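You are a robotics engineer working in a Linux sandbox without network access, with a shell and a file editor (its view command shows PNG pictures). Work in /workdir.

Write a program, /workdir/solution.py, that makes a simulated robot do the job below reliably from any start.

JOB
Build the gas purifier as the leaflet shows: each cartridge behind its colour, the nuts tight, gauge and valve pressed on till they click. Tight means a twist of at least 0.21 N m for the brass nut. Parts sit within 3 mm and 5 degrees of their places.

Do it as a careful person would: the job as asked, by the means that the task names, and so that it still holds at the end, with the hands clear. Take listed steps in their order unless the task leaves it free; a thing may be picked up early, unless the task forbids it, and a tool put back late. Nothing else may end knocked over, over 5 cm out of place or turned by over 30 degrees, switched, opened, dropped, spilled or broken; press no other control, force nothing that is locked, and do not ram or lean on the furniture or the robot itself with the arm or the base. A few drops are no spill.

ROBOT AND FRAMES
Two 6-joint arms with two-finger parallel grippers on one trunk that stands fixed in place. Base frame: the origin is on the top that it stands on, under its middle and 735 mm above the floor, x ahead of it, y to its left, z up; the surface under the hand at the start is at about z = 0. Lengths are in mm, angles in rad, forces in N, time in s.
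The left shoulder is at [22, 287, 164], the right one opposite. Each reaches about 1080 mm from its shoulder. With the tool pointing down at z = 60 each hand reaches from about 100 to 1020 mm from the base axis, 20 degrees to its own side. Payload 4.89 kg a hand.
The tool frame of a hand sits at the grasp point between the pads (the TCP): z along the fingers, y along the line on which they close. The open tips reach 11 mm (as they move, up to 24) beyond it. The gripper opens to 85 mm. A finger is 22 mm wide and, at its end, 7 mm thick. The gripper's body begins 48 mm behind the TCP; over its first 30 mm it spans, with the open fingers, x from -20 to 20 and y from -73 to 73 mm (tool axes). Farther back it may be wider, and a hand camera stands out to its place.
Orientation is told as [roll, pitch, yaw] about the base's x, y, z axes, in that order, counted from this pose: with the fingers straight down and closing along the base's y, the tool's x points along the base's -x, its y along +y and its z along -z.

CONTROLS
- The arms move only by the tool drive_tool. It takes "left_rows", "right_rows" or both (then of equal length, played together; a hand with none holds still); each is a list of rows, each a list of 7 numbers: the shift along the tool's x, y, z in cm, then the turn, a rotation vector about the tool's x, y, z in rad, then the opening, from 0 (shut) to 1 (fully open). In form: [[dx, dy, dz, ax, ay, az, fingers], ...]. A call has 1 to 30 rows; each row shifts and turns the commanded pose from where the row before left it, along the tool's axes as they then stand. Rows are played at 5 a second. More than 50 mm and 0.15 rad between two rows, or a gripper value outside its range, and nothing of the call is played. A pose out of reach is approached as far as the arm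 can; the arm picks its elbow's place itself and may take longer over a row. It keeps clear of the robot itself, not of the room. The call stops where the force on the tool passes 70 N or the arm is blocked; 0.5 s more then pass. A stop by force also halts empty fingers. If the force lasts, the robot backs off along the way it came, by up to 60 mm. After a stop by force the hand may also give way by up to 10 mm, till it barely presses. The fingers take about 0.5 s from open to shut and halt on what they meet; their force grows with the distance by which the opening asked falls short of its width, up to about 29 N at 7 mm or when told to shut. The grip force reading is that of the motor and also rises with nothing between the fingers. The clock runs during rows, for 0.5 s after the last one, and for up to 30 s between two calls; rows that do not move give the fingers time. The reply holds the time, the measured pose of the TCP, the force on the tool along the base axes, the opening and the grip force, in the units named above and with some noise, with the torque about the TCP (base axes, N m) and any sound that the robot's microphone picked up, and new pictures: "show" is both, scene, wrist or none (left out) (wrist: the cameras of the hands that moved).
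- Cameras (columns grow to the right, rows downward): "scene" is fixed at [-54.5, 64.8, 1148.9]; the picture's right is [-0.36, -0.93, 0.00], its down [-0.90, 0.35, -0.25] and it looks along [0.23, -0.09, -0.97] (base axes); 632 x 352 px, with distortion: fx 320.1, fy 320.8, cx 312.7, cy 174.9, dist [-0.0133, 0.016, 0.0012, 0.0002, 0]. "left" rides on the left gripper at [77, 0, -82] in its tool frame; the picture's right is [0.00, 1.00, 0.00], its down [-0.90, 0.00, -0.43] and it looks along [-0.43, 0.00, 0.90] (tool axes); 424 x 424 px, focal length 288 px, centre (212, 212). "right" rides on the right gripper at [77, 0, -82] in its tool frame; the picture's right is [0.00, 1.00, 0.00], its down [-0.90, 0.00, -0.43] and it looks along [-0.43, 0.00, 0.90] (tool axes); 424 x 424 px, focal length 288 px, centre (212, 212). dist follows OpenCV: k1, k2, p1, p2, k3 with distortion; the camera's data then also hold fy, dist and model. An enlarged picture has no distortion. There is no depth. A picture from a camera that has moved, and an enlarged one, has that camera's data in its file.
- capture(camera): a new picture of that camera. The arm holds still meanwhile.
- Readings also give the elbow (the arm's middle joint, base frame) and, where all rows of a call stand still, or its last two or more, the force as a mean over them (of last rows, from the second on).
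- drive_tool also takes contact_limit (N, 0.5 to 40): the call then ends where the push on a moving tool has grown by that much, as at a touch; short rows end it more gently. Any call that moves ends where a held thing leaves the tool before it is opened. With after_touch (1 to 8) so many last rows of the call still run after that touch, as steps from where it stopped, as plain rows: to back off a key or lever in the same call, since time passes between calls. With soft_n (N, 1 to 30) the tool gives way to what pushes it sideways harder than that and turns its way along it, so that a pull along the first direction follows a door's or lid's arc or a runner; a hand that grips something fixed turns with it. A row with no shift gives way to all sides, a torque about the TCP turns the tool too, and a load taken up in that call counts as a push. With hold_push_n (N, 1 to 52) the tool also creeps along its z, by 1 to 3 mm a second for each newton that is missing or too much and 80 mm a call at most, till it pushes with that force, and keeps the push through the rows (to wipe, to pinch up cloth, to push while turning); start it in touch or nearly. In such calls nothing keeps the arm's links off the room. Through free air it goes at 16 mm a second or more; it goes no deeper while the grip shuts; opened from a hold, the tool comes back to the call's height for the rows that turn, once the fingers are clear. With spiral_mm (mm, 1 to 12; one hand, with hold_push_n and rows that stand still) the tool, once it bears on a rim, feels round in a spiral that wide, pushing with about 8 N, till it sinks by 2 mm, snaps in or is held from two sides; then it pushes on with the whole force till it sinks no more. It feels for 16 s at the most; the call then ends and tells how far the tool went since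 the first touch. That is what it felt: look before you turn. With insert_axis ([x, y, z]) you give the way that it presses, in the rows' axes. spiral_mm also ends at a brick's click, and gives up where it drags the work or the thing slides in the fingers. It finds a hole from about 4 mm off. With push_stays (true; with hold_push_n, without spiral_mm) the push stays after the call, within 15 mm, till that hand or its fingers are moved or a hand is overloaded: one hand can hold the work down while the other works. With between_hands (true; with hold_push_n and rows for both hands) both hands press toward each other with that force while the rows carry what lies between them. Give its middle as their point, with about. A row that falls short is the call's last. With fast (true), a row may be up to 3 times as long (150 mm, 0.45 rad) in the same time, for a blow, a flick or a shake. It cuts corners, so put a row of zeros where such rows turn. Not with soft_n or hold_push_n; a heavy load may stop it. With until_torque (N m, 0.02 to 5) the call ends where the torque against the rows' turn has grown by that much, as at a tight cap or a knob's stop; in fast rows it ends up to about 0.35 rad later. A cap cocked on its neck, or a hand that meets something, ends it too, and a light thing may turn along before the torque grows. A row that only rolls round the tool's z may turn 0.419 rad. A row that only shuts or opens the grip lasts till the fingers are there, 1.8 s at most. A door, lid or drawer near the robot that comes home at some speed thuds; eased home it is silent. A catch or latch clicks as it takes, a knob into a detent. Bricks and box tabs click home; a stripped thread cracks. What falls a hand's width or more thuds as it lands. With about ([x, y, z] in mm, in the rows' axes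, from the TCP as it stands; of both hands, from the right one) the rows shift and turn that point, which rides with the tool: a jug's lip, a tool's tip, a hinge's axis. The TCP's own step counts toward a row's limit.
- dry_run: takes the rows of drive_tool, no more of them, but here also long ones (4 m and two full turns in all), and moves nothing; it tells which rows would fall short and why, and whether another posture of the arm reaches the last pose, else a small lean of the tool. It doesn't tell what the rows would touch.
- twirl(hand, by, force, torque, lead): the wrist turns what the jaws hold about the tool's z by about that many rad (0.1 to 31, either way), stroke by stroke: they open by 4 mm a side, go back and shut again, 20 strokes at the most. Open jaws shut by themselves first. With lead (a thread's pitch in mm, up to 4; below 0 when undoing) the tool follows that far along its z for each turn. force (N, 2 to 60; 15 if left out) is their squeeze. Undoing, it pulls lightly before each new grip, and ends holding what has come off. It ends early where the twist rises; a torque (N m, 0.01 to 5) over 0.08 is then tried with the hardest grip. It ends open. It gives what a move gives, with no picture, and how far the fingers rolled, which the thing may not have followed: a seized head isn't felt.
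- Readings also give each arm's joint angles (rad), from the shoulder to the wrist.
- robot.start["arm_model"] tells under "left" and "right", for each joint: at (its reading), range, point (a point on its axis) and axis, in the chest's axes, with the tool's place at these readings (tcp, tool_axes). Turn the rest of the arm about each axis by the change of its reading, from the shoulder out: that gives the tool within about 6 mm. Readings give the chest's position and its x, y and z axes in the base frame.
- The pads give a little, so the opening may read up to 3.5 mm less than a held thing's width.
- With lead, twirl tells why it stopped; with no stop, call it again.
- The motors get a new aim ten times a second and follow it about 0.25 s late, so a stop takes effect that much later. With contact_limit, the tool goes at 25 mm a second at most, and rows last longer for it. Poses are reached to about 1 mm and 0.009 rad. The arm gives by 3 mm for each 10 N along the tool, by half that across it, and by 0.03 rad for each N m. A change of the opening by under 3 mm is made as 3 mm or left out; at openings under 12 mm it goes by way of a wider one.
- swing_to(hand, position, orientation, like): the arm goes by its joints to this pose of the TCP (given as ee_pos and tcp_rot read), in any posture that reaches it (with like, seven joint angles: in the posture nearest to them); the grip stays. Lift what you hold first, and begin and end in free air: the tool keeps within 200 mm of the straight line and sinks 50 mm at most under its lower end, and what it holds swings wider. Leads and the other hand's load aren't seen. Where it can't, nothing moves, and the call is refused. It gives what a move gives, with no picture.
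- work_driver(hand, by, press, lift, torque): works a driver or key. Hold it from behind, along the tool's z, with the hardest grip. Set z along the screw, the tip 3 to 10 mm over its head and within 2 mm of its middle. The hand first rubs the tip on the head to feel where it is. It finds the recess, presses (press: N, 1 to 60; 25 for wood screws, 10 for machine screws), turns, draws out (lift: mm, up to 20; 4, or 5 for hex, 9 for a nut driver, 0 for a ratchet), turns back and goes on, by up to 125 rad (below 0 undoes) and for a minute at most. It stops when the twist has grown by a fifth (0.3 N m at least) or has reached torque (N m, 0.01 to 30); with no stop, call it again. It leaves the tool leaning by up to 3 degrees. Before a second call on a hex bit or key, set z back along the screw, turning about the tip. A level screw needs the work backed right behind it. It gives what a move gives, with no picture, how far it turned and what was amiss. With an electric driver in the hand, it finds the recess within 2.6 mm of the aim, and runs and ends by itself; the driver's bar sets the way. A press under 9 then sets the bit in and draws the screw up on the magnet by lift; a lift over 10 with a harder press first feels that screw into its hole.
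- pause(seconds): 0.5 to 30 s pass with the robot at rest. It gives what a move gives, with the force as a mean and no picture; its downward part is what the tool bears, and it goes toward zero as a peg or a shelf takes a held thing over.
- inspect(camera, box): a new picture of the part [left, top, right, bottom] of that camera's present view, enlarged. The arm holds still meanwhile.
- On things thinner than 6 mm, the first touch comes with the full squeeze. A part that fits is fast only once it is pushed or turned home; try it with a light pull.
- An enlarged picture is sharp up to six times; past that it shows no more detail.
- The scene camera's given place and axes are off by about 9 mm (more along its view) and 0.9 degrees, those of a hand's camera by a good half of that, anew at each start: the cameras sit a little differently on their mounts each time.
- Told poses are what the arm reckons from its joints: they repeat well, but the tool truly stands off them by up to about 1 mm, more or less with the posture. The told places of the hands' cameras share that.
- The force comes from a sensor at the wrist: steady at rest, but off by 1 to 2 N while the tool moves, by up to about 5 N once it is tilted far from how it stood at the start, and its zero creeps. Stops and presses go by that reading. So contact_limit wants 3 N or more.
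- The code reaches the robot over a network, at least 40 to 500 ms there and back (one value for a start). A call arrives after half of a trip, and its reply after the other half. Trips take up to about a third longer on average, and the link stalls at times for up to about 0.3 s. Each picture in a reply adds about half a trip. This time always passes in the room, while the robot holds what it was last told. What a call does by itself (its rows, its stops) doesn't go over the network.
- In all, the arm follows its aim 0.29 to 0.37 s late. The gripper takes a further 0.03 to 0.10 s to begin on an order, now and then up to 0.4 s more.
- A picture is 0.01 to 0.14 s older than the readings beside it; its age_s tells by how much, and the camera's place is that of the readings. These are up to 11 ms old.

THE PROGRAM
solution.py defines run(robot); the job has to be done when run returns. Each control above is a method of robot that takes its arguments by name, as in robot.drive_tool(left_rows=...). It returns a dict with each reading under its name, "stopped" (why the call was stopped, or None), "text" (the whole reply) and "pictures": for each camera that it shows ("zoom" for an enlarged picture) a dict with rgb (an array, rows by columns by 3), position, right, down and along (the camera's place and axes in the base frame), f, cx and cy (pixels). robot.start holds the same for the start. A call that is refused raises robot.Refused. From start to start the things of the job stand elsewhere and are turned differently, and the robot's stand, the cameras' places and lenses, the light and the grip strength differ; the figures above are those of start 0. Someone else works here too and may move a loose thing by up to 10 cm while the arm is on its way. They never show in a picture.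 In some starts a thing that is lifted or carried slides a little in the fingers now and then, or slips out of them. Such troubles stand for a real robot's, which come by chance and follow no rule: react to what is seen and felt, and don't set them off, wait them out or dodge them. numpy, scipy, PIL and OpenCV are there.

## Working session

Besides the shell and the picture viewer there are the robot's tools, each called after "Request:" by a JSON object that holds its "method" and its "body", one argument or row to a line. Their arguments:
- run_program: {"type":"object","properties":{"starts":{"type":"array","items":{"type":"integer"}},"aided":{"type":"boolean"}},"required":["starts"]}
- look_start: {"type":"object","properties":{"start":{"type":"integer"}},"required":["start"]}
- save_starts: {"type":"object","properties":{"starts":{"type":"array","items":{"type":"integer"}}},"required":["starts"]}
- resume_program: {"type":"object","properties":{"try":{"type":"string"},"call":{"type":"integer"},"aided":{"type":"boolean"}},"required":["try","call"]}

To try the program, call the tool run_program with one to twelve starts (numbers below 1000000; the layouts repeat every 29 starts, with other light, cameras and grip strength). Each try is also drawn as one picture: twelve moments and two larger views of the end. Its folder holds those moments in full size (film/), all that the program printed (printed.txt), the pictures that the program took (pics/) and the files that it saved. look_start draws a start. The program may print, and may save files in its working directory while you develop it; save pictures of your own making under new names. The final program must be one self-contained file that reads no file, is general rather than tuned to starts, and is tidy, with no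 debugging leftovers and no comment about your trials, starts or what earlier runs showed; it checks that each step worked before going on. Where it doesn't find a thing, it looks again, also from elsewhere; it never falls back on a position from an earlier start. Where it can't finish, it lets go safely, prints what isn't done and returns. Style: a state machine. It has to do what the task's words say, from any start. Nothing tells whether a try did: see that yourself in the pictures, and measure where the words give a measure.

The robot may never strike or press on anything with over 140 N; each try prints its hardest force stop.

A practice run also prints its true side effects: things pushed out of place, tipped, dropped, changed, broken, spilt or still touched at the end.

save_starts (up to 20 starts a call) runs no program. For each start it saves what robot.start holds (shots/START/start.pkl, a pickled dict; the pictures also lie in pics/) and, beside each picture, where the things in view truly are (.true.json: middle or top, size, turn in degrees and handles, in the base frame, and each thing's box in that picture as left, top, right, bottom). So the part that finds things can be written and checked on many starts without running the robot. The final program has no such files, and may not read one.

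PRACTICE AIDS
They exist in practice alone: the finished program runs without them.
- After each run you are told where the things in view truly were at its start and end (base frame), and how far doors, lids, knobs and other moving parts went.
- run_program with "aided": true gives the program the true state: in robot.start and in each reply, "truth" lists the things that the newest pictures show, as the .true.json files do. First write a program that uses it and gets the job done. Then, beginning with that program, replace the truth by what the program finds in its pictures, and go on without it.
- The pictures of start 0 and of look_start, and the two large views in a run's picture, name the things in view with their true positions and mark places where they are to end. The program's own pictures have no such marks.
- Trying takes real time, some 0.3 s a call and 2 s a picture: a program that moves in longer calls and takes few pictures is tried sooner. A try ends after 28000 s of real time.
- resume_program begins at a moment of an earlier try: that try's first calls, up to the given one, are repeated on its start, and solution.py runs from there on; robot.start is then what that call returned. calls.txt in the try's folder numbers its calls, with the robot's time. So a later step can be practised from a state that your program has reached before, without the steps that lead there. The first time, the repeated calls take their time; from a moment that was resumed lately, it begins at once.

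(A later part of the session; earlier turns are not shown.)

```bash
cd /workdir && cat src/d3_parts.py src/d4_finding.py
```

```text
# ---------------------------------------------------------------- the parts

@dataclass(frozen=True)
class Drum:
    """A cylinder on a part's axis, from `low` to `high` over the part's foot."""
    low: float
    high: float
    radius: float
    colour: str
    bevel: float = 1.0
    face: str = ""


@dataclass(frozen=True)
class Kind:
    """A part's shape from its foot up, with its widest drum last.

    `seat` is the height of its foot when fitted; `pitches` are the slopes of its axis at which it can lie."""
    name: str
    drums: tuple
    bore: float
    seat: float
    pitches: tuple = (0.0,)

    @property
    def height(self):
        return self.drums[-1].high

    @property
    def radius(self):
        return self.drums[-1].radius

    @property
    def band(self):
        """The stretch of its length by which it is gripped."""
        return np.linspace(max(self.drums[-1].low, self.height - 30), self.height, 15)

    @property
    def marker(self):
        """The drum by whose colour it is found when it is not upright: the widest that is not bare steel."""
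        return next(drum for drum in self.drums[::-1] if drum.colour != "steel")


CARTRIDGES = {colour: Kind(f"{name} cartridge", (Drum(0, 84, 15, colour),), 4.9, 38.0)
              for name, colour in zip(("drying", "oxygen", "carbon"), LABEL_COLOURS)}
SLEEVE = Kind("sleeve", (Drum(0, 100, 23.5, "clear", 0.2),), 20.0, 30.0)
LID = Kind("lid", (Drum(0, 7, 19.5, "black", 2.5), Drum(7, 21, 25, "black")), 5.0, 123.0)
NUT = Kind("brass nut", (Drum(0, 5, 9, "brass"), Drum(5, 17, 14, "brass")), 5.0, 144.0, (0.0, 0.75))
GAUGE = Kind("gauge", (Drum(0, 17.5, 11.5, "brass"), Drum(17.5, 36, 20, "steel", 1.0, "dial")), 0.0, 35.0, (0.41,))
VALVE = Kind("relief valve", (Drum(0, 17, 11.5, "brass"), Drum(17, 24, 9, "brass"), Drum(24, 40, 14, "red")),
             0.0, 35.0, (0.1,))
FASTENERS = (NUT, GAUGE, VALVE)
TALL_PARTS = [*CARTRIDGES.values(), *[SLEEVE] * 3]
ALL_PARTS = [*TALL_PARTS, *[LID, NUT] * 3, GAUGE, VALVE]


@dataclass(eq=False)
class Part:
    """One part, with its axis running from its foot to its top."""
    kind: Kind
    foot: np.ndarray
    axis: np.ndarray

    @staticmethod
    def resting(kind, place, axis):
        """The part as it rests on the table with its middle over `place`."""
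        flat = np.sqrt(max(1 - axis[2] ** 2, 0.0))
        lowest = min(end * axis[2] - drum.radius * flat for drum in kind.drums for end in (drum.low, drum.high))
        return Part(kind, at_height(at_height(place, 0) - axis * kind.height / 2, -lowest), np.array(axis, float))

    def settled(self):
        """The part as it comes to rest when it is let go like this."""
        pitch = min(self.kind.pitches, key=lambda slope: abs(np.sin(slope) - self.axis[2]))
        lying = np.cos(pitch) * unit(self.axis * [1, 1, 0]) + np.sin(pitch) * UP
        return Part.resting(self.kind, self.middle, lying if self.lying else np.sign(self.axis[2]) * UP)

    def at(self, height):
        return self.foot + height * self.axis

    @property
    def mark(self):
        return self.at((self.kind.marker.low + self.kind.marker.high) / 2)

    def out_of(self, place, axes):
        """The part, given in the frame with this place and these axes, in the base frame."""
        return Part(self.kind, place + axes @ self.foot, axes @ self.axis)

    def into(self, place, axes):
        return Part(self.kind, (self.foot - place) @ axes, self.axis @ axes)

    @property
    def middle(self):
        return self.at(self.kind.height / 2)

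    @property
    def upright(self):
        return self.axis[2] > 0.9

    @property
    def lying(self):
        return abs(self.axis[2]) <= 0.9

    def distance(self, p):
        along = (p - self.middle) @ self.axis
        side = np.sqrt(np.maximum(dot(p - self.middle, p - self.middle) - along ** 2, 0)) - self.kind.radius
        return corner_distance(side, np.abs(along) - self.kind.height / 2)

    def corners(self):
        angles = np.arange(16) * np.pi / 8
        ring = self.kind.radius * np.column_stack([np.cos(angles), np.sin(angles)]) @ across(self.axis)
        return np.vstack([self.foot + ring, self.at(self.kind.height) + ring])

    def balls(self):
        radius, height = self.kind.radius, self.kind.height
        inset = min(radius / 2, height / 2)
        return balls_along(self.at(inset), self.at(height - inset), np.hypot(radius, inset), 2 + int(height / 25))

    def colours_along(self, eye, rays):
        """The colour that each ray from the eye meets on the part, or '' if it misses."""
        start, speed = (eye - self.foot) @ self.axis, rays @ self.axis
        offset, drift = eye - self.at(start), rays - speed[:, None] * self.axis
        speed = np.where(np.abs(speed) < 1e-9, 1e-9, speed)
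        rate = np.maximum(dot(drift, drift), 1e-12)
        closest = -(drift @ offset) / rate
        colours, nearest = np.full(len(rays), "", "U8"), np.full(len(rays), np.inf)
        for drum in self.kind.drums:
            half = np.sqrt(np.maximum(closest ** 2 - (offset @ offset - drum.radius ** 2) / rate, 0))
            first, last = np.sort([(drum.low - start) / speed, (drum.high - start) / speed], 0)
            entry = np.maximum(first, closest - half)
            hit = (entry < np.minimum(last, closest + half)) & (entry < nearest)
            on_top = (first > closest - half) & (speed < 0)
            colours[hit] = np.where(on_top, drum.face or drum.colour, drum.colour)[hit]
            nearest[hit] = entry[hit]
        return colours


COLOUR_STEPS = {"brass": YELLOWER, "blue": -YELLOWER, "orange": np.array([1.0, -0.2, -0.8]),
                "red": np.array([1.0, -0.5, -0.5]), "black": -LIGHTER, "clear": np.array([-1.5, 0.6, 0.6]),
                "steel": ANY_STEP}


def rim_edges(drum, end, way, eye, inside):
    """The outline of one bevelled end of a drum, and where on it the wall faces the eye."""
    ring = ring_edges(end * UP, UP, drum.radius, inside, int(16 + 2.5 * drum.radius))
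    normals = np.cross(ring.tangents, eye - ring.points)
    on_face = np.abs(normals[:, 2:]) > np.abs(dot(normals, ring.outward))[:, None]
    ring.points = ring.points - drum.bevel * np.where(on_face, ring.outward, way * UP)
    ring.outward = unit(ring.outward + way * UP)
    return ring, dot(ring.points * [1, 1, 0], unit(eye - ring.points)) / drum.radius


def part_edges(kind, eye):
    """The edges of a part that show from the eye, in the part's own frame."""
    pieces = []
    for drum in kind.drums:
        inside = COLOUR_STEPS[drum.colour]
        own = [flank_edges((drum.low + drum.bevel) * UP, UP, drum.high - drum.low - 2 * drum.bevel, drum.radius,
                           eye, inside, 2.0)]
        for end, way in ((drum.low, -1), (drum.high, 1)):
            ring, faces_eye = rim_edges(drum, end, way, eye, inside)
            face_shows = (eye[2] - end) * way > 0
            own.append(ring.where(faces_eye < 0 if face_shows else faces_eye > 0))
            if face_shows and kind is NUT and end in (0, kind.height):
                own.append(ring_edges(end * UP, UP, drum.radius - drum.bevel, ANY_STEP, int(6 * drum.radius)))
        own = Edges.join(own)
        for other in kind.drums:
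            if other is not drum:
                own = own.where(~hidden_by(own, eye, (other.low - 1.5) * UP, UP, other.high - other.low + 3,
                                           other.radius + 0.5))
        pieces.append(own)
    end = kind.height if eye[2] > kind.height else 0.0
    if kind is SLEEVE:
        rim = ring_edges(end * UP, UP, kind.radius, ANY_STEP, 60)
        pieces += [rim.where(facing(rim, eye) > 0), ring_edges(end * UP, UP, kind.bore, ANY_STEP, 60)]
    elif kind.bore and abs(unit(eye - end * UP)[2]) > 0.4:
        pieces.append(ring_edges(end * UP, UP, kind.bore, ANY_STEP if kind is NUT else -LIGHTER, 20))
    return Edges.join(pieces)


# ---------------------------------------------------------------- finding parts

GRID_STEP = 4.0
TABLE_GRID = np.stack(np.meshgrid(np.arange(-100, 1060, GRID_STEP), np.arange(-760, 760, GRID_STEP),
                                  indexing="ij"), -1)
NO_SHIFT = np.zeros((1, 3))
GOOD_LIKENESS, FAINT_LIKENESS, NO_LIKENESS = 0.5, 0.27, 0.1


def likeness_in(view, usable, part, shifts):
    """How like the part each shifted place looks, from -1 to 1, and how much of it shows."""
    sight = part.middle - view.place
    if sight @ view.axes[:, 2] < 0.55 * np.linalg.norm(sight):
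        return np.zeros(len(shifts)), np.zeros(len(shifts))
    spacing = max(part.kind.radius / 5, 3.0)
    half = int(np.hypot(part.kind.radius, part.kind.height / 2) / spacing) + 5
    steps = np.arange(-half, half + 1) * spacing
    first, second = across(unit(sight))
    screen = part.middle + steps[:, None, None] * first + steps[None, :, None] * second
    colours = part.colours_along(view.place, screen.reshape(-1, 3) - view.place).reshape(screen.shape[:2])
    inside = colours != ""
    off = ndimage.distance_transform_edt(~inside)
    round_it = (off > 1.5) & (off < 3.2)
    colours[round_it] = "table"
    if not part.upright:
        inside &= ~np.isin(colours, ("steel", "dial"))
    agreeing, shown = np.zeros((2, 2, len(shifts)))
    for colour in np.unique(colours[inside | round_it]):
        pixels = view.project(screen[colours == colour] + shifts[:, None])
        weights = view.sample(usable, pixels)
        agreeing[int(colour == "table")] += dot(weights, view.sample(view.colour(colour), pixels))
        shown[int(colour == "table")] += weights.sum(1)
    share = shown[0] / max(inside.sum(), 1) * shown[1] / round_it.sum()
    return (agreeing / np.maximum(shown, 1e-6)).sum(0) - 1, share / max(view.pixel_size(part.middle), 1.0)


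def likeness(masked_views, part, shifts=NO_SHIFT):
    scores, weights = np.moveaxis([likeness_in(view, usable, part, shifts) for view, usable in masked_views], 1, 0)
    return (scores * weights).sum(0) / (weights.sum(0) + 0.15)


def colour_spots(masked_views, colour, z, count):
    """The places at this height where the views agree most on a patch of this colour."""
    points = np.concatenate([TABLE_GRID, np.full(TABLE_GRID.shape[:2] + (1,), z)], -1).astype(np.float32)
    total, weight = 0.0, 0.3
    for view, usable in masked_views:
        pixels = view.project(points)
        seen = view.sample(usable, pixels)
        found = seen * view.sample(view.colour(colour), pixels)
        near, wide = (cv2.blur(found, (n, n)) / (cv2.blur(seen, (n, n)) + 1e-3) for n in (5, 25))
        total, weight = total + seen * (near - wide), weight + seen
    evidence = cv2.GaussianBlur(total / weight, (0, 0), 1.0)
    peaks = (evidence == ndimage.maximum_filter(evidence, 9)) & (evidence > 0.12)
    return points[peaks][np.argsort(-evidence[peaks])[:count]].astype(float)


def settle_on(masked_views, kind, spot, axis):
    """The part at rest with this axis where it is most like the views, near a `spot` of its colour; and how like."""
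    part = Part.resting(kind, spot, axis)
    part.foot = part.foot + (spot - part.mark) * [1, 1, 0]
    steps = np.array([[x, y, 0.0] for x in range(-2, 3) for y in range(-2, 3)])
    for size in (kind.height / 12, kind.height / 24, 1.5):
        scores = likeness(masked_views, part, size * steps)
        part.foot = part.foot + size * steps[scores.argmax()]
        if scores.max() < 0.15:
            break
    return part, scores.max()


def rests_of(kind):
    """The ways a part can rest: groups of axes, each with a handicap for being unusual."""
    both_ends_alike = len(kind.drums) == 1
    yaws = np.arange(0, np.pi if both_ends_alike else 2 * np.pi, np.pi / 8)
    unusual = 0.3 if kind is GAUGE else 0.1
    lying = [([np.cos(pitch) * heading(yaw) + np.sin(pitch) * UP for yaw in yaws], 0.0 if kind is VALVE else unusual)
             for pitch in kind.pitches]
    return [([UP], 0.0)] + lying + ([] if both_ends_alike else [([-UP], unusual)])


def sight_parts(views, kinds, known, fixed, least=GOOD_LIKENESS):
    """Finds as many of these kinds of part as show in the views, clear of the `known` parts."""
    masked_views = [(view, view.without(fixed + known)) for view in views]
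    guesses = []
    for kind in dict.fromkeys(kinds):
        for axes, handicap in rests_of(kind):
            sample, face = Part.resting(kind, np.zeros(3), axes[0]), kind.drums[-1].face
            colour, z = (face, kind.height) if face and sample.upright else (kind.marker.colour, sample.mark[2])
            for spot in colour_spots(masked_views, colour, z, kinds.count(kind) + 9):
                shown = [likeness_in(*pair, Part.resting(kind, spot, axes[0]), NO_SHIFT)[1][0] for pair in masked_views]
                best_views = [masked_views[k] for k in np.argsort(shown)[-5:]]
                part, score = max((settle_on(best_views, kind, spot, axis) for axis in axes), key=itemgetter(1))
                guesses.append((score - handicap, part))
    found, wanted = [], list(kinds)
    for score, part in sorted(guesses, key=lambda guess: -guess[0]):
        core = np.array([part.at(part.kind.height * share) for share in (0.2, 0.5, 0.8)])
        free = all(thing.distance(core).min() > 0.5 * part.kind.radius for thing in fixed + known + found)
        if score > least and free and part.kind in wanted:
            wanted.remove(part.kind)
            found.append(part)
    return found


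# ---------------------------------------------------------------- measuring parts

GOOD_EDGES, PLAIN_EDGES = 0.35, 0.8


def frame_of(axis):
    return np.column_stack([*across(axis), axis])


def in_front_of(view, part, things):
    """Those of the things that hide some of the part."""
    starts = part.corners()[::2, None]
    lines = starts + np.linspace(0.02, 1, 40)[:, None] ** 2 * (view.place - starts)
    return [thing for thing in things if thing is not part and thing.distance(lines).min() < 0]


def best_shift(view, usable, part, within):
    """The level shift that makes the part most like the view, that likeness, and how much shows there."""
    steps = np.arange(-within, within + 1, 2.0)
    shifts = np.array([[x, y, 0.0] for x in steps for y in steps])
    scores, shown = likeness_in(view, usable, part, shifts)
    best = np.argmax(scores * shown / (shown + 0.15) - 0.002 * np.linalg.norm(shifts, axis=1))
    return shifts[best], scores[best], shown[best]


def fit_part(view, usable, kind, pose_of, spread):
    """The part whose edges fit best as `pose_of` varies from zero, and the share of them that agree."""
    start = np.zeros(len(spread))
    first_axis = pose_of(start)[1]

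    def frame(values):
        foot, axis = pose_of(values)
        return foot, turn_between(first_axis, axis) @ frame_of(first_axis)

    reaches = np.maximum(np.geomspace(3.0, 0.9, 5) / view.pixel_size(pose_of(start)[0]), np.linspace(3, 2, 5))
    values, share = fit_pose([view], lambda eye: part_edges(kind, eye), frame, start, np.array(spread), reaches,
                             usable)
    return Part(kind, *pose_of(values)), share


def fit_resting(view, usable, part, within, more_starts=6):
    """The best fit of the part as it rests within that distance of where it was, or None; and its merit."""
    shift, score, shown = best_shift(view, usable, part, within)
    best, best_share = None, max(GOOD_EDGES, 0.55 - score / 2)
    for start in [shift, np.zeros(3)] + [shift + 3.5 * heading(k * np.pi / 3) for k in range(more_starts)]:
        def pose_of(values):
            axis = yawed(values[2]) @ part.axis
            return part.middle + start + [*values[:2], 0.0] - axis * part.kind.height / 2, axis

        found, share = fit_part(view, usable, part.kind, pose_of, [5.0, 5.0, 0.3])
        if share > best_share and shown > 0.1:
            best, best_share = found, 1.1 * share
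    return best, best_share


def fit_each_rest(view, usable, guess):
    """For each way that the part can rest, the best fit near the guess, or None, and its merit."""
    for axes, _ in rests_of(guess.kind):
        spot = view.on_level(view.project(guess.mark), Part.resting(guess.kind, guess.mark, axes[0]).mark[2])
        parts = [settle_on([(view, usable)], guess.kind, (spot + guess.mark) / 2, axis) for axis in axes]
        likeliest, most = max(parts, key=itemgetter(1))
        fits = [fit_resting(view, usable, part, 8, 0) for part, score in parts if score >= most - 0.2]
        fits.append(fit_resting(view, usable, max(fits, key=itemgetter(1))[0] or likeliest, 8))
        yield max((fit for fit in fits if fit[0]), key=itemgetter(1), default=(None, 0.0))


def identify(views, guess, others):
    """The part near the guess as two of these close views agree that it rests, or None."""
    sightings = [fit_each_rest(view, view.without(in_front_of(view, guess, others)), guess) for view in views]
    best, best_merit = None, 0.0
    for fits in zip(*sightings):
        fits = sorted((fit for fit in fits if fit[0]), key=itemgetter(1), reverse=True)
        merits = [merit for part, merit in fits if np.linalg.norm(part.middle - fits[0][0].middle) < 7]
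        if len(merits) > 1 and sum(merits) > best_merit:
            best, best_merit = fits[0][0], sum(merits)
    return best


def measure_resting(view, part, others, within):
    """The part as a view from near by shows it within that distance of where it was, or None.

    An enlarged view also tells if it rests in another way than was thought."""
    usable = view.without(in_front_of(view, part, others))
    found, merit = fit_resting(view, usable, part, within)
    if found and merit < PLAIN_EDGES and view.focal > 1.5 * FOCAL:
        return max([(found, 1.3 * merit), *fit_each_rest(view, usable, part)], key=itemgetter(1))[0]
    return found


def measure_seated(view, part, others):
    """The part as the view shows it on its rod or port, higher or lower than it should be, or None."""
    usable = view.without(in_front_of(view, part, others))
    rises = np.arange(-4, 19, 1.0)
    scores, shown = likeness_in(view, usable, part, rises[:, None] * UP)
    best, best_share = None, GOOD_EDGES
    for rise in {0.0, rises[scores.argmax()]}:
        found, share = fit_part(view, usable, part.kind, lambda v: (part.at(rise) + v, UP), [0.15, 0.15, 5.0])
        if share > best_share:
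            best, best_share = found, share
    return best


class Grip:
    """A held part and its edges just as they showed when it was taken, in the tool frame."""

    def __init__(self, view, held):
        self.held, frame = held, frame_of(held.axis)
        model = part_edges(held.kind, ((view.place - view.tool_place) @ view.tool_axes - held.foot) @ frame)
        model = Edges(held.foot + model.points @ frame.T, model.tangents @ frame.T, model.outward @ frame.T,
                      model.inside)
        sighting = sight_edges(view, model, view.tool_place, view.tool_axes, 1.3 / view.pixel_size(view.tool_place))
        self.edges = sighting.edges
        depths = (view.tool_place + self.edges.points @ view.tool_axes.T - view.place) @ view.axes[:, 2:]
        self.edges.points = (view.place + depths * view.rays(sighting.pixels) - view.tool_place) @ view.tool_axes

    def measure(self, view):
        """The part as it lies between the pads now, having slid down or swung, or None."""
        down, pivot = unit(-UP @ view.tool_axes * [1, 0, 1]), self.held.at(self.held.kind.band.mean())

        def motion(values):
            swing = turn([0.0, values[2], 0.0])
            return pivot - swing @ pivot + values[0] * down + values[1] * np.cross(down, [0.0, 1.0, 0.0]), swing

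        def pose_of(values):
            shift, swing = motion(values)
            return view.tool_place + view.tool_axes @ shift, view.tool_axes @ swing

        reaches = np.maximum(np.geomspace(1.6, 0.3, 5) / view.pixel_size(view.tool_place), 2.0)
        sight = unit(view.tool_place + view.tool_axes @ pivot - view.place)
        plainness = min(2.5 * (1 - sight[2] ** 2), 1.0) + 0.02
        best, best_merit = None, 0.0
        for slid, swung in product(np.arange(-3.0, 25.0, 3.0), (0.0, -0.12, 0.12)):
            values, share = fit_pose([view], lambda eye: self.edges, pose_of, np.array([slid, 0.0, swung]),
                                     np.array([3.0 * plainness, 0.15, 0.02]), reaches)
            merit = share / (1 + 0.3 * step_up(abs(values[0]), 1, 3) + 0.4 * step_up(abs(values[2]), 0.03, 0.08))
            if share > GOOD_EDGES and merit > best_merit:
                best, best_merit = self.held.out_of(*motion(values)), merit
        return best
```

```bash
cd /workdir && cat src/e_motion.py src/f_cell.py
```

```text
# ---------------------------------------------------------------- moving

NO_LOAD = np.zeros((0, 4))
LINK_HULL = {"post": 6.0, "shoulder": 22.0, "upper": 28.0, "fore": 16.0, "wrist": 6.0, "hand": 0.0}
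JAW_HULL = 22.0
ROW_SHIFT, ROW_TURN, ROWS_PER_CALL = 45.0, 0.14, 30
TRAVEL_ROOM = 20.0
OVER_PARTS = 112.0
TOUCH = 5.0


def pose_line(position, axes, to_position, to_axes, count):
    """`count` poses on the straight way from one pose to another, the last included."""
    share = np.arange(1, count + 1)[:, None] / count
    return position + share * (to_position - position), axes @ turn(share * rotvec_of(axes.T @ to_axes))


def riding_balls(opening, held=None):
    """The hand, and the part that it holds, as balls in the tool frame."""
    return np.vstack([hand_balls(opening), NO_LOAD if held is None else held.balls()])


class Arm:
    """One arm: its latest readings, the part that it holds (in the tool frame), and its moves."""

    def __init__(self, cell, name):
        self.cell, self.name = cell, name
        start = cell.robot.start
        self.kinematics = Kinematics(start["arm_model"][name], start["chest position"])
        self.asked_opening = FULL_OPENING
        self.held = None
        self.mount_error = np.zeros(6)
        self.turning_range = [-np.pi, np.pi]

    def reading(self, key):
        return np.array(self.cell.readings[f"{self.name}_{key}"], float)

    @property
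    def position(self):
        return self.reading("ee_pos")

    @property
    def axes(self):
        return Rotation.from_euler("xyz", self.reading("tcp_rot")).as_matrix() @ DOWN

    @property
    def joints(self):
        return self.reading("joint angles")[ARM_JOINTS]

    @property
    def opening(self):
        return float(np.clip(self.reading("opening"), 0, FULL_OPENING))

    def grips(self, kind):
        return -4.0 < self.opening - 2 * kind.radius < 2.0

    def carried(self):
        """The held part in the base frame."""
        return self.held.out_of(self.position, self.axes)

    def riding_balls(self):
        return riding_balls(self.opening, self.held)

    def hull(self, joints, riding):
        """The arm's groups of balls, grown to the size with which the links meet things."""
        groups = self.kinematics.balls(joints, riding)
        return {name: balls + [0, 0, 0, LINK_HULL[name]] for name, balls in groups.items()}

    def clearance(self, joints, riding=None, ignore=(), other_joints=None, floor=0.0):
        """Room left round the arm at each of these joint readings; below zero is a collision.

        With no `floor`, the fingers and what they hold may come down to the table."""
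        joints, riding = np.atleast_2d(joints), self.riding_balls() if riding is None else riding
        room = np.full(len(joints), -np.inf)
        valid = (joints[:, 0] > self.turning_range[0]) & (joints[:, 0] < self.turning_range[1])
        if not valid.any():
            return room
        groups = self.hull(joints[valid], riding)
        other = self.cell.arms[OTHER[self.name]]
        partner = other.hull(other.joints if other_joints is None else other_joints, other.riding_balls())
        things = MAST + [BENCH, Balls(np.vstack(list(partner.values())))] + self.cell.obstacles(ignore)
        post, upper, fore, wrist, hand = (groups[name] for name in ("post", "upper", "fore", "wrist", "hand"))
        trunk = np.concatenate([post, groups["shoulder"], upper[:, :10]], 1)
        low = np.concatenate([fore, wrist, hand[:, :BULKY_BALLS if floor is None else None]], 1)
        gaps = [least_gap(things, [upper[:, 3:], fore[:, :6], fore[:, 6:], wrist, hand[:, :4], hand[:, 4:]]),
                (low[..., 2] - low[..., 3]).min(1) - max(floor or 0.0, self.cell.floor)]
        # The robot knows these gaps exactly, so a few millimetres are as good as ample room.
        for exact in (least_gap(things, [groups["shoulder"], upper[:, :3]]), mutual_gap(fore[:, 4:], post),
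                      mutual_gap(np.concatenate([wrist, hand[:, :4], hand[:, HAND_BALLS:]], 1), trunk),
                      mutual_gap(hand[:, 4:HAND_BALLS], trunk) - JAW_HULL):
            gaps.append(5.0 * exact)
        room[valid] = np.min(gaps, 0)
        return room

    # -- planning

    def straight(self, joints, position, axes=None):
        """The joints along a straight move of the tool from where `joints` put it."""
        start, start_axes = self.kinematics.forward(joints)
        axes = start_axes if axes is None else axes
        count = max(np.linalg.norm(position - start) / 15, np.linalg.norm(rotvec_of(start_axes.T @ axes)) / 0.1)
        return self.kinematics.inverse(*pose_line(start, start_axes, position, axes, int(count) + 1))

    def sweep(self, joints, goal):
        count = int(np.abs((goal - joints) * [3.0, 2.5, 2.0, 1.2, 1.0, 0.6]).max() / 0.06) + 1
        return np.linspace(joints, goal, count + 1)[1:]

    def route_over(self, start, goal, height, via=None):
        """Up to `height`, across by the joints (by way of `via`), and down to the goal."""
        ends = []
        for joints in (start, goal):
            position = self.kinematics.forward(joints)[0]
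            rise = self.straight(joints, at_height(position, height)) if position[2] < height - 1 else NO_LOAD
            if np.isnan(rise).any():
                return None
            ends.append(np.array([joints, *rise]))
        stops = [ends[0][-1], ends[1][-1]] if via is None else [ends[0][-1], via, ends[1][-1]]
        legs = [ends[0][1:]] + [self.sweep(a, b) for a, b in zip(stops, stops[1:])] + [ends[1][-2::-1]]
        return [leg for leg in legs if len(leg)]

    def can_turn(self, start, goal, ignore):
        """Whether the shoulder, which nothing can lift, passes over everything as the first joint turns."""
        joints = np.linspace([start, 0, 0, 0, 0, 0], [goal, 0, 0, 0, 0, 0], 20)
        balls = self.hull(joints, NO_LOAD)["shoulder"]
        room = np.min([(thing.distance(balls[..., :3]) - balls[..., 3]).min(1)
                       for thing in [BENCH] + self.cell.obstacles(ignore)], 0)
        return room.min() > min(room[0] - 0.3, 0.0)

    def route(self, goal, start=None, **around):
        """The lowest way to the goal that passes over all loose parts with room to spare, or None.

        It comes as legs of joint readings. Room may be short only while leaving or arriving."""
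        start = self.joints if start is None else start
        if self.clearance(goal, **around)[0] < 0 or not self.can_turn(start[0], goal[0], around.get("ignore", ())):
            return None
        riding = around.get("riding", self.riding_balls())
        hang = max((riding[:, 3] - riding[:, :3] @ self.kinematics.forward(q)[1][2]).max() for q in (start, goal))
        trials = [(OVER_PARTS + hang + more, None) for more in (0, 35, 70, 120, 190, 280, 380)] + [(0.0, None)]
        random = np.random.default_rng(0)
        for _ in range(40):
            via = (start + goal) / 2 + random.normal(0, [0.5, 0.35, 0.35, 0.0, 0.0, 0.5])
            via[3] = via[1] + via[2]
            inside = (via > self.kinematics.limits[:, 0] + 0.1) & (via < self.kinematics.limits[:, 1] - 0.1)
            if inside.all() and self.kinematics.forward(via)[0][2] > OVER_PARTS + hang:
                trials.append((random.choice([0.0, 330.0, 420.0]), via))
        best, best_room, least = None, 3.0, min(self.clearance(start, **around)[0], 0.0)
        for height, via in trials:
            legs = self.route_over(start, goal, height, via)
            if legs is None:
                continue
            if self.clearance(np.vstack(legs)[3:-3:4], **around).min(initial=0.0) < least - 15:
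                continue
            room = self.clearance(np.vstack([start, *legs]), **around)
            ends = np.minimum(np.maximum.accumulate(room), np.maximum.accumulate(room[::-1])[::-1])
            tightest = room[room < ends - 1.5].min(initial=np.inf)
            if tightest >= TRAVEL_ROOM:
                return legs
            if tightest > best_room:
                best, best_room = legs, tightest
        return best

    # -- driving

    def rows_through(self, positions, orientations):
        rows, position, axes = [], self.position, self.axes
        for to_position, to_axes in zip(positions, orientations):
            rows.append([*(axes.T @ (to_position - position) / 10), *rotvec_of(axes.T @ to_axes),
                         self.asked_opening / FULL_OPENING])
            position, axes = to_position, to_axes
        return np.array(rows).tolist()

    def play(self, rows, **options):
        """Plays rows; gives the reply of the last call, or of the one that was stopped."""
        for first in range(0, len(rows), ROWS_PER_CALL):
            reply = self.cell.call("drive_tool", **{f"{self.name}_rows": rows[first:first + ROWS_PER_CALL]},
                                   **options)
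            if self.held and self.asked_opening == 0 and not self.grips(self.held.kind):
                raise Trouble(f"the {self.held.kind.name} slipped out of the fingers")
            if reply["stopped"]:
                break
        return reply

    def follow(self, legs):
        positions, orientations = [self.position], [self.axes]
        for leg in legs:
            places, turns = self.kinematics.forward(leg)
            for k in range(len(leg)):
                if (k == len(leg) - 1 or np.linalg.norm(places[k + 1] - positions[-1]) > ROW_SHIFT
                        or np.linalg.norm(rotvec_of(orientations[-1].T @ turns[k + 1])) > ROW_TURN):
                    positions.append(places[k])
                    orientations.append(turns[k])
        return self.play(self.rows_through(positions[1:], orientations[1:]))

    def travel(self, goal):
        """Goes to these joint readings by a free way."""
        for _ in range(3):
            start, legs = self.joints, self.route(goal)
            if legs is None:
                raise Trouble(f"the {self.name} arm finds no free way")
            stopped = self.follow(legs)["stopped"]
            if stopped:
                self.back_off(np.vstack([start, *legs]), "upper arm" in stopped)
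                raise Trouble(f"the {self.name} arm was stopped: {stopped}")
            if np.abs(self.joints - goal).max() < 0.05:
                return
        raise Trouble(f"the {self.name} arm falls short of its aim")

    def back_off(self, path, for_good):
        """Goes back a little along the path on which the arm was stopped; `for_good`, it never turns so far again."""
        stop = self.joints
        reached = int(np.abs(path - stop).max(1).argmin())
        self.follow([path[max(reached - 12, 0):reached + 1][::-1]])
        if for_good and abs(stop[0] - self.joints[0]) > 0.05:
            self.turning_range[int(stop[0] > self.joints[0])] = (stop[0] + self.joints[0]) / 2

    def move(self, position, axes=None, step=ROW_SHIFT, **options):
        """Moves the tool in a straight line, `step` mm a row at most."""
        axes = self.axes if axes is None else axes
        count = max(np.linalg.norm(position - self.position) / step,
                    np.linalg.norm(rotvec_of(self.axes.T @ axes)) / ROW_TURN)
        return self.play(self.rows_through(*pose_line(self.position, self.axes, position, axes, int(count) + 1)),
                         **options)

    def settle(self, position, axes, point=np.zeros(3)):
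        """Moves to a pose and corrects it until this point of the tool frame is on its mark."""
        for _ in range(4):
            self.go(position, axes)
            miss = np.linalg.norm(self.position + self.axes @ point - position - axes @ point)
            if miss < 0.6 and np.linalg.norm(rotvec_of(axes.T @ self.axes)) < 0.012:
                return

    def go(self, position, axes=None):
        """A straight move through free air."""
        stopped = self.move(position, axes, 30.0)["stopped"]
        if stopped or np.linalg.norm(self.position - position) > 5:
            raise Trouble(f"the {self.name} arm did not reach its aim: {stopped or 'it fell short'}")

    def feel(self, way, expected, beyond, step=1.5):
        """Moves along `way` until a touch, slowly near the `expected` distance; tells whether there was one."""
        gone = [step]
        while gone[-1] < expected + beyond:
            gone.append(gone[-1] + (5.0 if 10 < gone[-1] < expected - 15 else step))
        gone[-1] = max(expected + beyond, 0.0)
        rows = self.rows_through([self.position + far * way for far in gone], [self.axes] * len(gone))
        return bool(self.play(rows, contact_limit=TOUCH)["stopped"])

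    def push(self, force, **options):
        """Pushes straight down with this force; gives the reply."""
        return self.play(self.rows_through([self.position] * 10, [self.axes] * 10), hold_push_n=force, **options)

    def free_roll(self, most):
        """How far the tool can roll about its own z, up to `most`, which tells the way."""
        rolls = np.linspace(0, most, 9)
        joints = self.joints + rolls[1:, None] * np.eye(6)[5]
        free = (np.abs(joints[:, 5]) < self.kinematics.limits[5, 1] - 0.1) & (
            self.clearance(joints, hand_balls(self.opening), floor=None) > 0)
        return float(rolls[np.argmin(np.append(free, False))])

    def roll(self, angle, **options):
        count = int(abs(angle) / 0.2) + 1
        return self.play([[0.0] * 5 + [angle / count, self.asked_opening / FULL_OPENING]] * count, **options)

    def set_opening(self, opening):
        self.asked_opening = float(np.clip(opening, 0, FULL_OPENING))
        return self.play([[0.0] * 6 + [self.asked_opening / FULL_OPENING]])


# ---------------------------------------------------------------- the work cell

PICTURE_SIZE, FOCAL = 424, 288.0
OVER_LEAFLETS = 280.0
PARKING_ANGLES = (0.55, 0.0, -0.55, 0.3, -0.3, -1.1, -1.6, 1.1)


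def high_pose(inward, lean=0.0, sway=0.0):
    """Joints that hold the hand high over the table, with the arm turned `inward`."""
    return np.array([inward, 0.0, 1.05, 1.05 + lean, np.pi / 2 - sway, 0.0])


def parked(inward):
    """Joints that hold the whole arm up and out of the other one's way."""
    return np.array([inward, 0.0, 0.5, 0.5, np.pi / 2, 0.0])


class Cell:
    """The robot and what is known of the things round it."""

    def __init__(self, robot):
        self.robot, self.readings = robot, robot.start
        self.arms = {hand: Arm(self, hand) for hand in HANDS}
        self.floor = OVER_LEAFLETS
        self.manifold, self.boards = None, []
        self.loose, self.fitted, self.lost, self.look_alikes = [], [], [], []
        self.work_places, self.surroundings = [], None
        self.bare_table = None
        self.random = np.random.default_rng(1)

    def call(self, control, **arguments):
        try:
            reply = getattr(self.robot, control)(**arguments)
        except self.robot.Refused as refusal:
            raise Trouble(f"{control} was refused: {refusal}") from refusal
        if "left_ee_pos" in reply:
            self.readings = reply
        return reply

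    def fixed(self):
        return self.boards + ([] if self.manifold is None else self.manifold.solids) + self.fitted

    def obstacles(self, ignore=()):
        things = self.fixed() + self.loose + self.lost + self.look_alikes + [self.surroundings]
        return [thing for thing in things if thing is not None and thing not in ignore]

    @contextmanager
    def supposing(self, part, moved=None):
        """For a moment, takes it that the part were moved there, or gone."""
        loose = self.loose
        self.loose = [other for other in loose if other is not part] + ([moved] if moved else [])
        try:
            yield
        finally:
            self.loose = loose

    def missing(self):
        """The kinds of the parts whose places are not known."""
        kinds = list(ALL_PARTS)
        for part in self.loose + self.fitted:
            kinds.remove(part.kind)
        return kinds

    def lose(self, part):
        """Notes that a part is not where it was; its last place is still kept clear."""
        self.loose = [other for other in self.loose if other is not part]
        self.lost.append(part)

    def add_found(self, part):
        alike = [other for other in self.lost if other.kind is part.kind]
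        if alike:
            self.lost.remove(min(alike, key=lambda other: flat_distance(other.middle, part.middle)))
        self.loose.append(part)
        self.widen_work_area([part.middle])

    def recheck(self, view):
        """Gives up the loose parts that this view would show well, but does not."""
        for part in list(self.loose):
            usable = view.without(in_front_of(view, part, self.fixed() + self.loose))
            _, score, shown = best_shift(view, usable, part, 8)
            if score < NO_LIKENESS and min(shown, likeness_in(view, usable, part, NO_SHIFT)[1][0]) > 0.5:
                self.lose(part)

    def sight_missing(self, views, dismissed, least):
        return sight_parts(views, self.missing(), self.loose + self.look_alikes + dismissed, self.fixed(), least)

    def widen_work_area(self, places):
        self.work_places += list(places)
        self.surroundings = Surroundings(self.work_places, [arm.kinematics.foot for arm in self.arms.values()])

    def map_bare_table(self, views):
        """Notes, for each place on the table, how far it is from anything that is not bare table."""
        ground = np.concatenate([TABLE_GRID, np.zeros(TABLE_GRID.shape[:2] + (1,))], -1)
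        bare, seen = 0.0, 0.3
        for view in views:
            pixels = view.project(ground)
            usable = view.sample(view.without(self.fixed() + self.loose), pixels)
            bare, seen = bare + usable * view.sample(view.colour("table"), pixels), seen + usable
        known = np.any([part.distance(ground) < 25 for part in self.loose] + [bare > 0.6 * seen], 0)
        self.bare_table = GRID_STEP * ndimage.distance_transform_edt(known)

    # -- looking

    def look(self, arm, points=None):
        """A new view from this hand, enlarged round `points` if they are given."""
        if points is None:
            picture = self.call("capture", camera=arm.name)["pictures"][arm.name]
        else:
            local = ((points - arm.position) @ arm.axes - CAMERA_PLACE) @ CAMERA_AXES
            pixels = np.clip(PICTURE_SIZE / 2 + FOCAL * local[:, :2] / np.maximum(local[:, 2:], 20), 0, PICTURE_SIZE)
            half = int(np.clip(np.ptp(pixels, axis=0).max() / 2 + 24, 36, PICTURE_SIZE / 2))
            x, y = np.clip((pixels.min(0) + pixels.max(0)) / 2, half, PICTURE_SIZE - half).astype(int).tolist()
            picture = self.call("inspect", camera=arm.name, box=[x - half, y - half, x + half, y + half])
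            picture = picture["pictures"]["zoom"]
        return View(picture, arm, self.robot_balls(arm))

    def robot_balls(self, arm):
        """All of the robot that may show in this hand's pictures; only fingers can hide a held part."""
        own, other = (a.kinematics.balls(a.joints, hand_balls(a.opening)) for a in (arm, self.arms[OTHER[arm.name]]))
        fingers = own.pop("hand") + [0, 0, 0, 1.0]
        rest = NO_LOAD if arm.held else np.vstack([*own.values(), *other.values(), MAST_BALLS])
        return np.vstack([fingers, rest + [0, 0, 0, 7.0]])

    def vantages(self, arm, target, distances, earlier, front=None):
        """Joints from which the camera has a free sight of `target`, the least like the earlier views first.

        With `front`, the camera is on that side of the target."""
        count, draw = 500, self.random.uniform
        axes = np.array([tool_axes(*pair) for pair in zip(draw(-np.pi, np.pi, count), draw(-0.8, 0.6, count))])
        aims = unit(np.column_stack([draw(-0.15, 0.15, count), draw(-0.3, 0.0, count), np.ones(count)]))
        sights = np.einsum("nij,nj->ni", axes, aims @ CAMERA_AXES.T)
        ranges = draw(*distances, count)
        cameras = target - ranges[:, None] * sights
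        joints = arm.kinematics.inverse(cameras - axes @ CAMERA_PLACE, axes)
        if front is not None:
            joints[sights @ front > -0.45] = np.nan
        free = arm.clearance(joints, floor=OVER_PARTS) > 15
        joints, axes, sights, ranges = joints[free], axes[free], sights[free], ranges[free]
        if not len(joints):
            return joints
        steps = np.linspace(20, 260, 25)
        lines = target - steps[:, None] * sights[:, None]
        own, other = arm.kinematics.balls(joints, NO_LOAD), self.arms[OTHER[arm.name]]
        links = np.concatenate([own["post"], own["shoulder"], own["upper"]], 1)
        things = [thing for thing in self.fixed() + self.loose + MAST if thing.distance(target) > 0]
        things.append(Balls(np.vstack(list(other.kinematics.balls(other.joints, NO_LOAD).values()))))
        gaps = np.minimum(np.min([thing.distance(lines) for thing in things], 0) + 15,
                          (np.linalg.norm(lines[:, :, None] - links[:, None, :, :3], axis=-1)
                           - links[:, None, :, 3]).min(2))
        novelty = np.ones(len(joints))
        for view in earlier:
            if view.arm is arm:
                novelty = np.minimum(novelty, np.linalg.norm(sights - unit(target - view.place), axis=1)
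                                     + 0.3 * np.linalg.norm(axes[..., 1] - view.tool_axes[:, 1], axis=1)
                                     + np.maximum(np.linalg.norm(target - view.place) - distances[1], 0) / 300)
        merit = (novelty + 0.04 * np.minimum(gaps.min(1), 25) - ranges / 1000
                 - 0.03 * np.abs(joints - arm.joints).max(1))
        order = np.argsort(-merit)
        return joints[order[gaps.min(1)[order] > 15]]

    def go_to_see(self, arm, target, distances, earlier, front=None):
        """Brings the hand's camera to a new place from which `target` shows; False if there is none."""
        self.park(self.arms[OTHER[arm.name]])
        for joints in self.vantages(arm, target, distances, earlier, front)[:3]:
            if arm.route(joints) is not None:
                arm.travel(joints)
                return True
        return False

    def reach(self, arm, joints):
        """Takes the arm to these joints, with the other one parked to let it; False if it cannot."""
        other = self.arms[OTHER[arm.name]]
        for parking in self.parkings(other):
            if arm.route(joints, other_joints=parking) is not None:
                self.park(other, parking)
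                arm.travel(joints)
                return True
        return False

    def parkings(self, arm):
        """The parked postures that the arm can get to, the nearest first."""
        now = arm.joints[0]
        for inward in [now] + [angle for angle in PARKING_ANGLES if abs(angle - now) > 0.1]:
            if np.abs(arm.joints - parked(inward)).max() < 0.05 or arm.route(parked(inward)) is not None:
                yield parked(inward)

    def park(self, arm, joints=None):
        joints = next(self.parkings(arm), None) if joints is None else joints
        if joints is None:
            raise Trouble(f"the {arm.name} arm cannot get out of the way")
        if np.abs(arm.joints - joints).max() > 0.05:
            arm.travel(joints)
```

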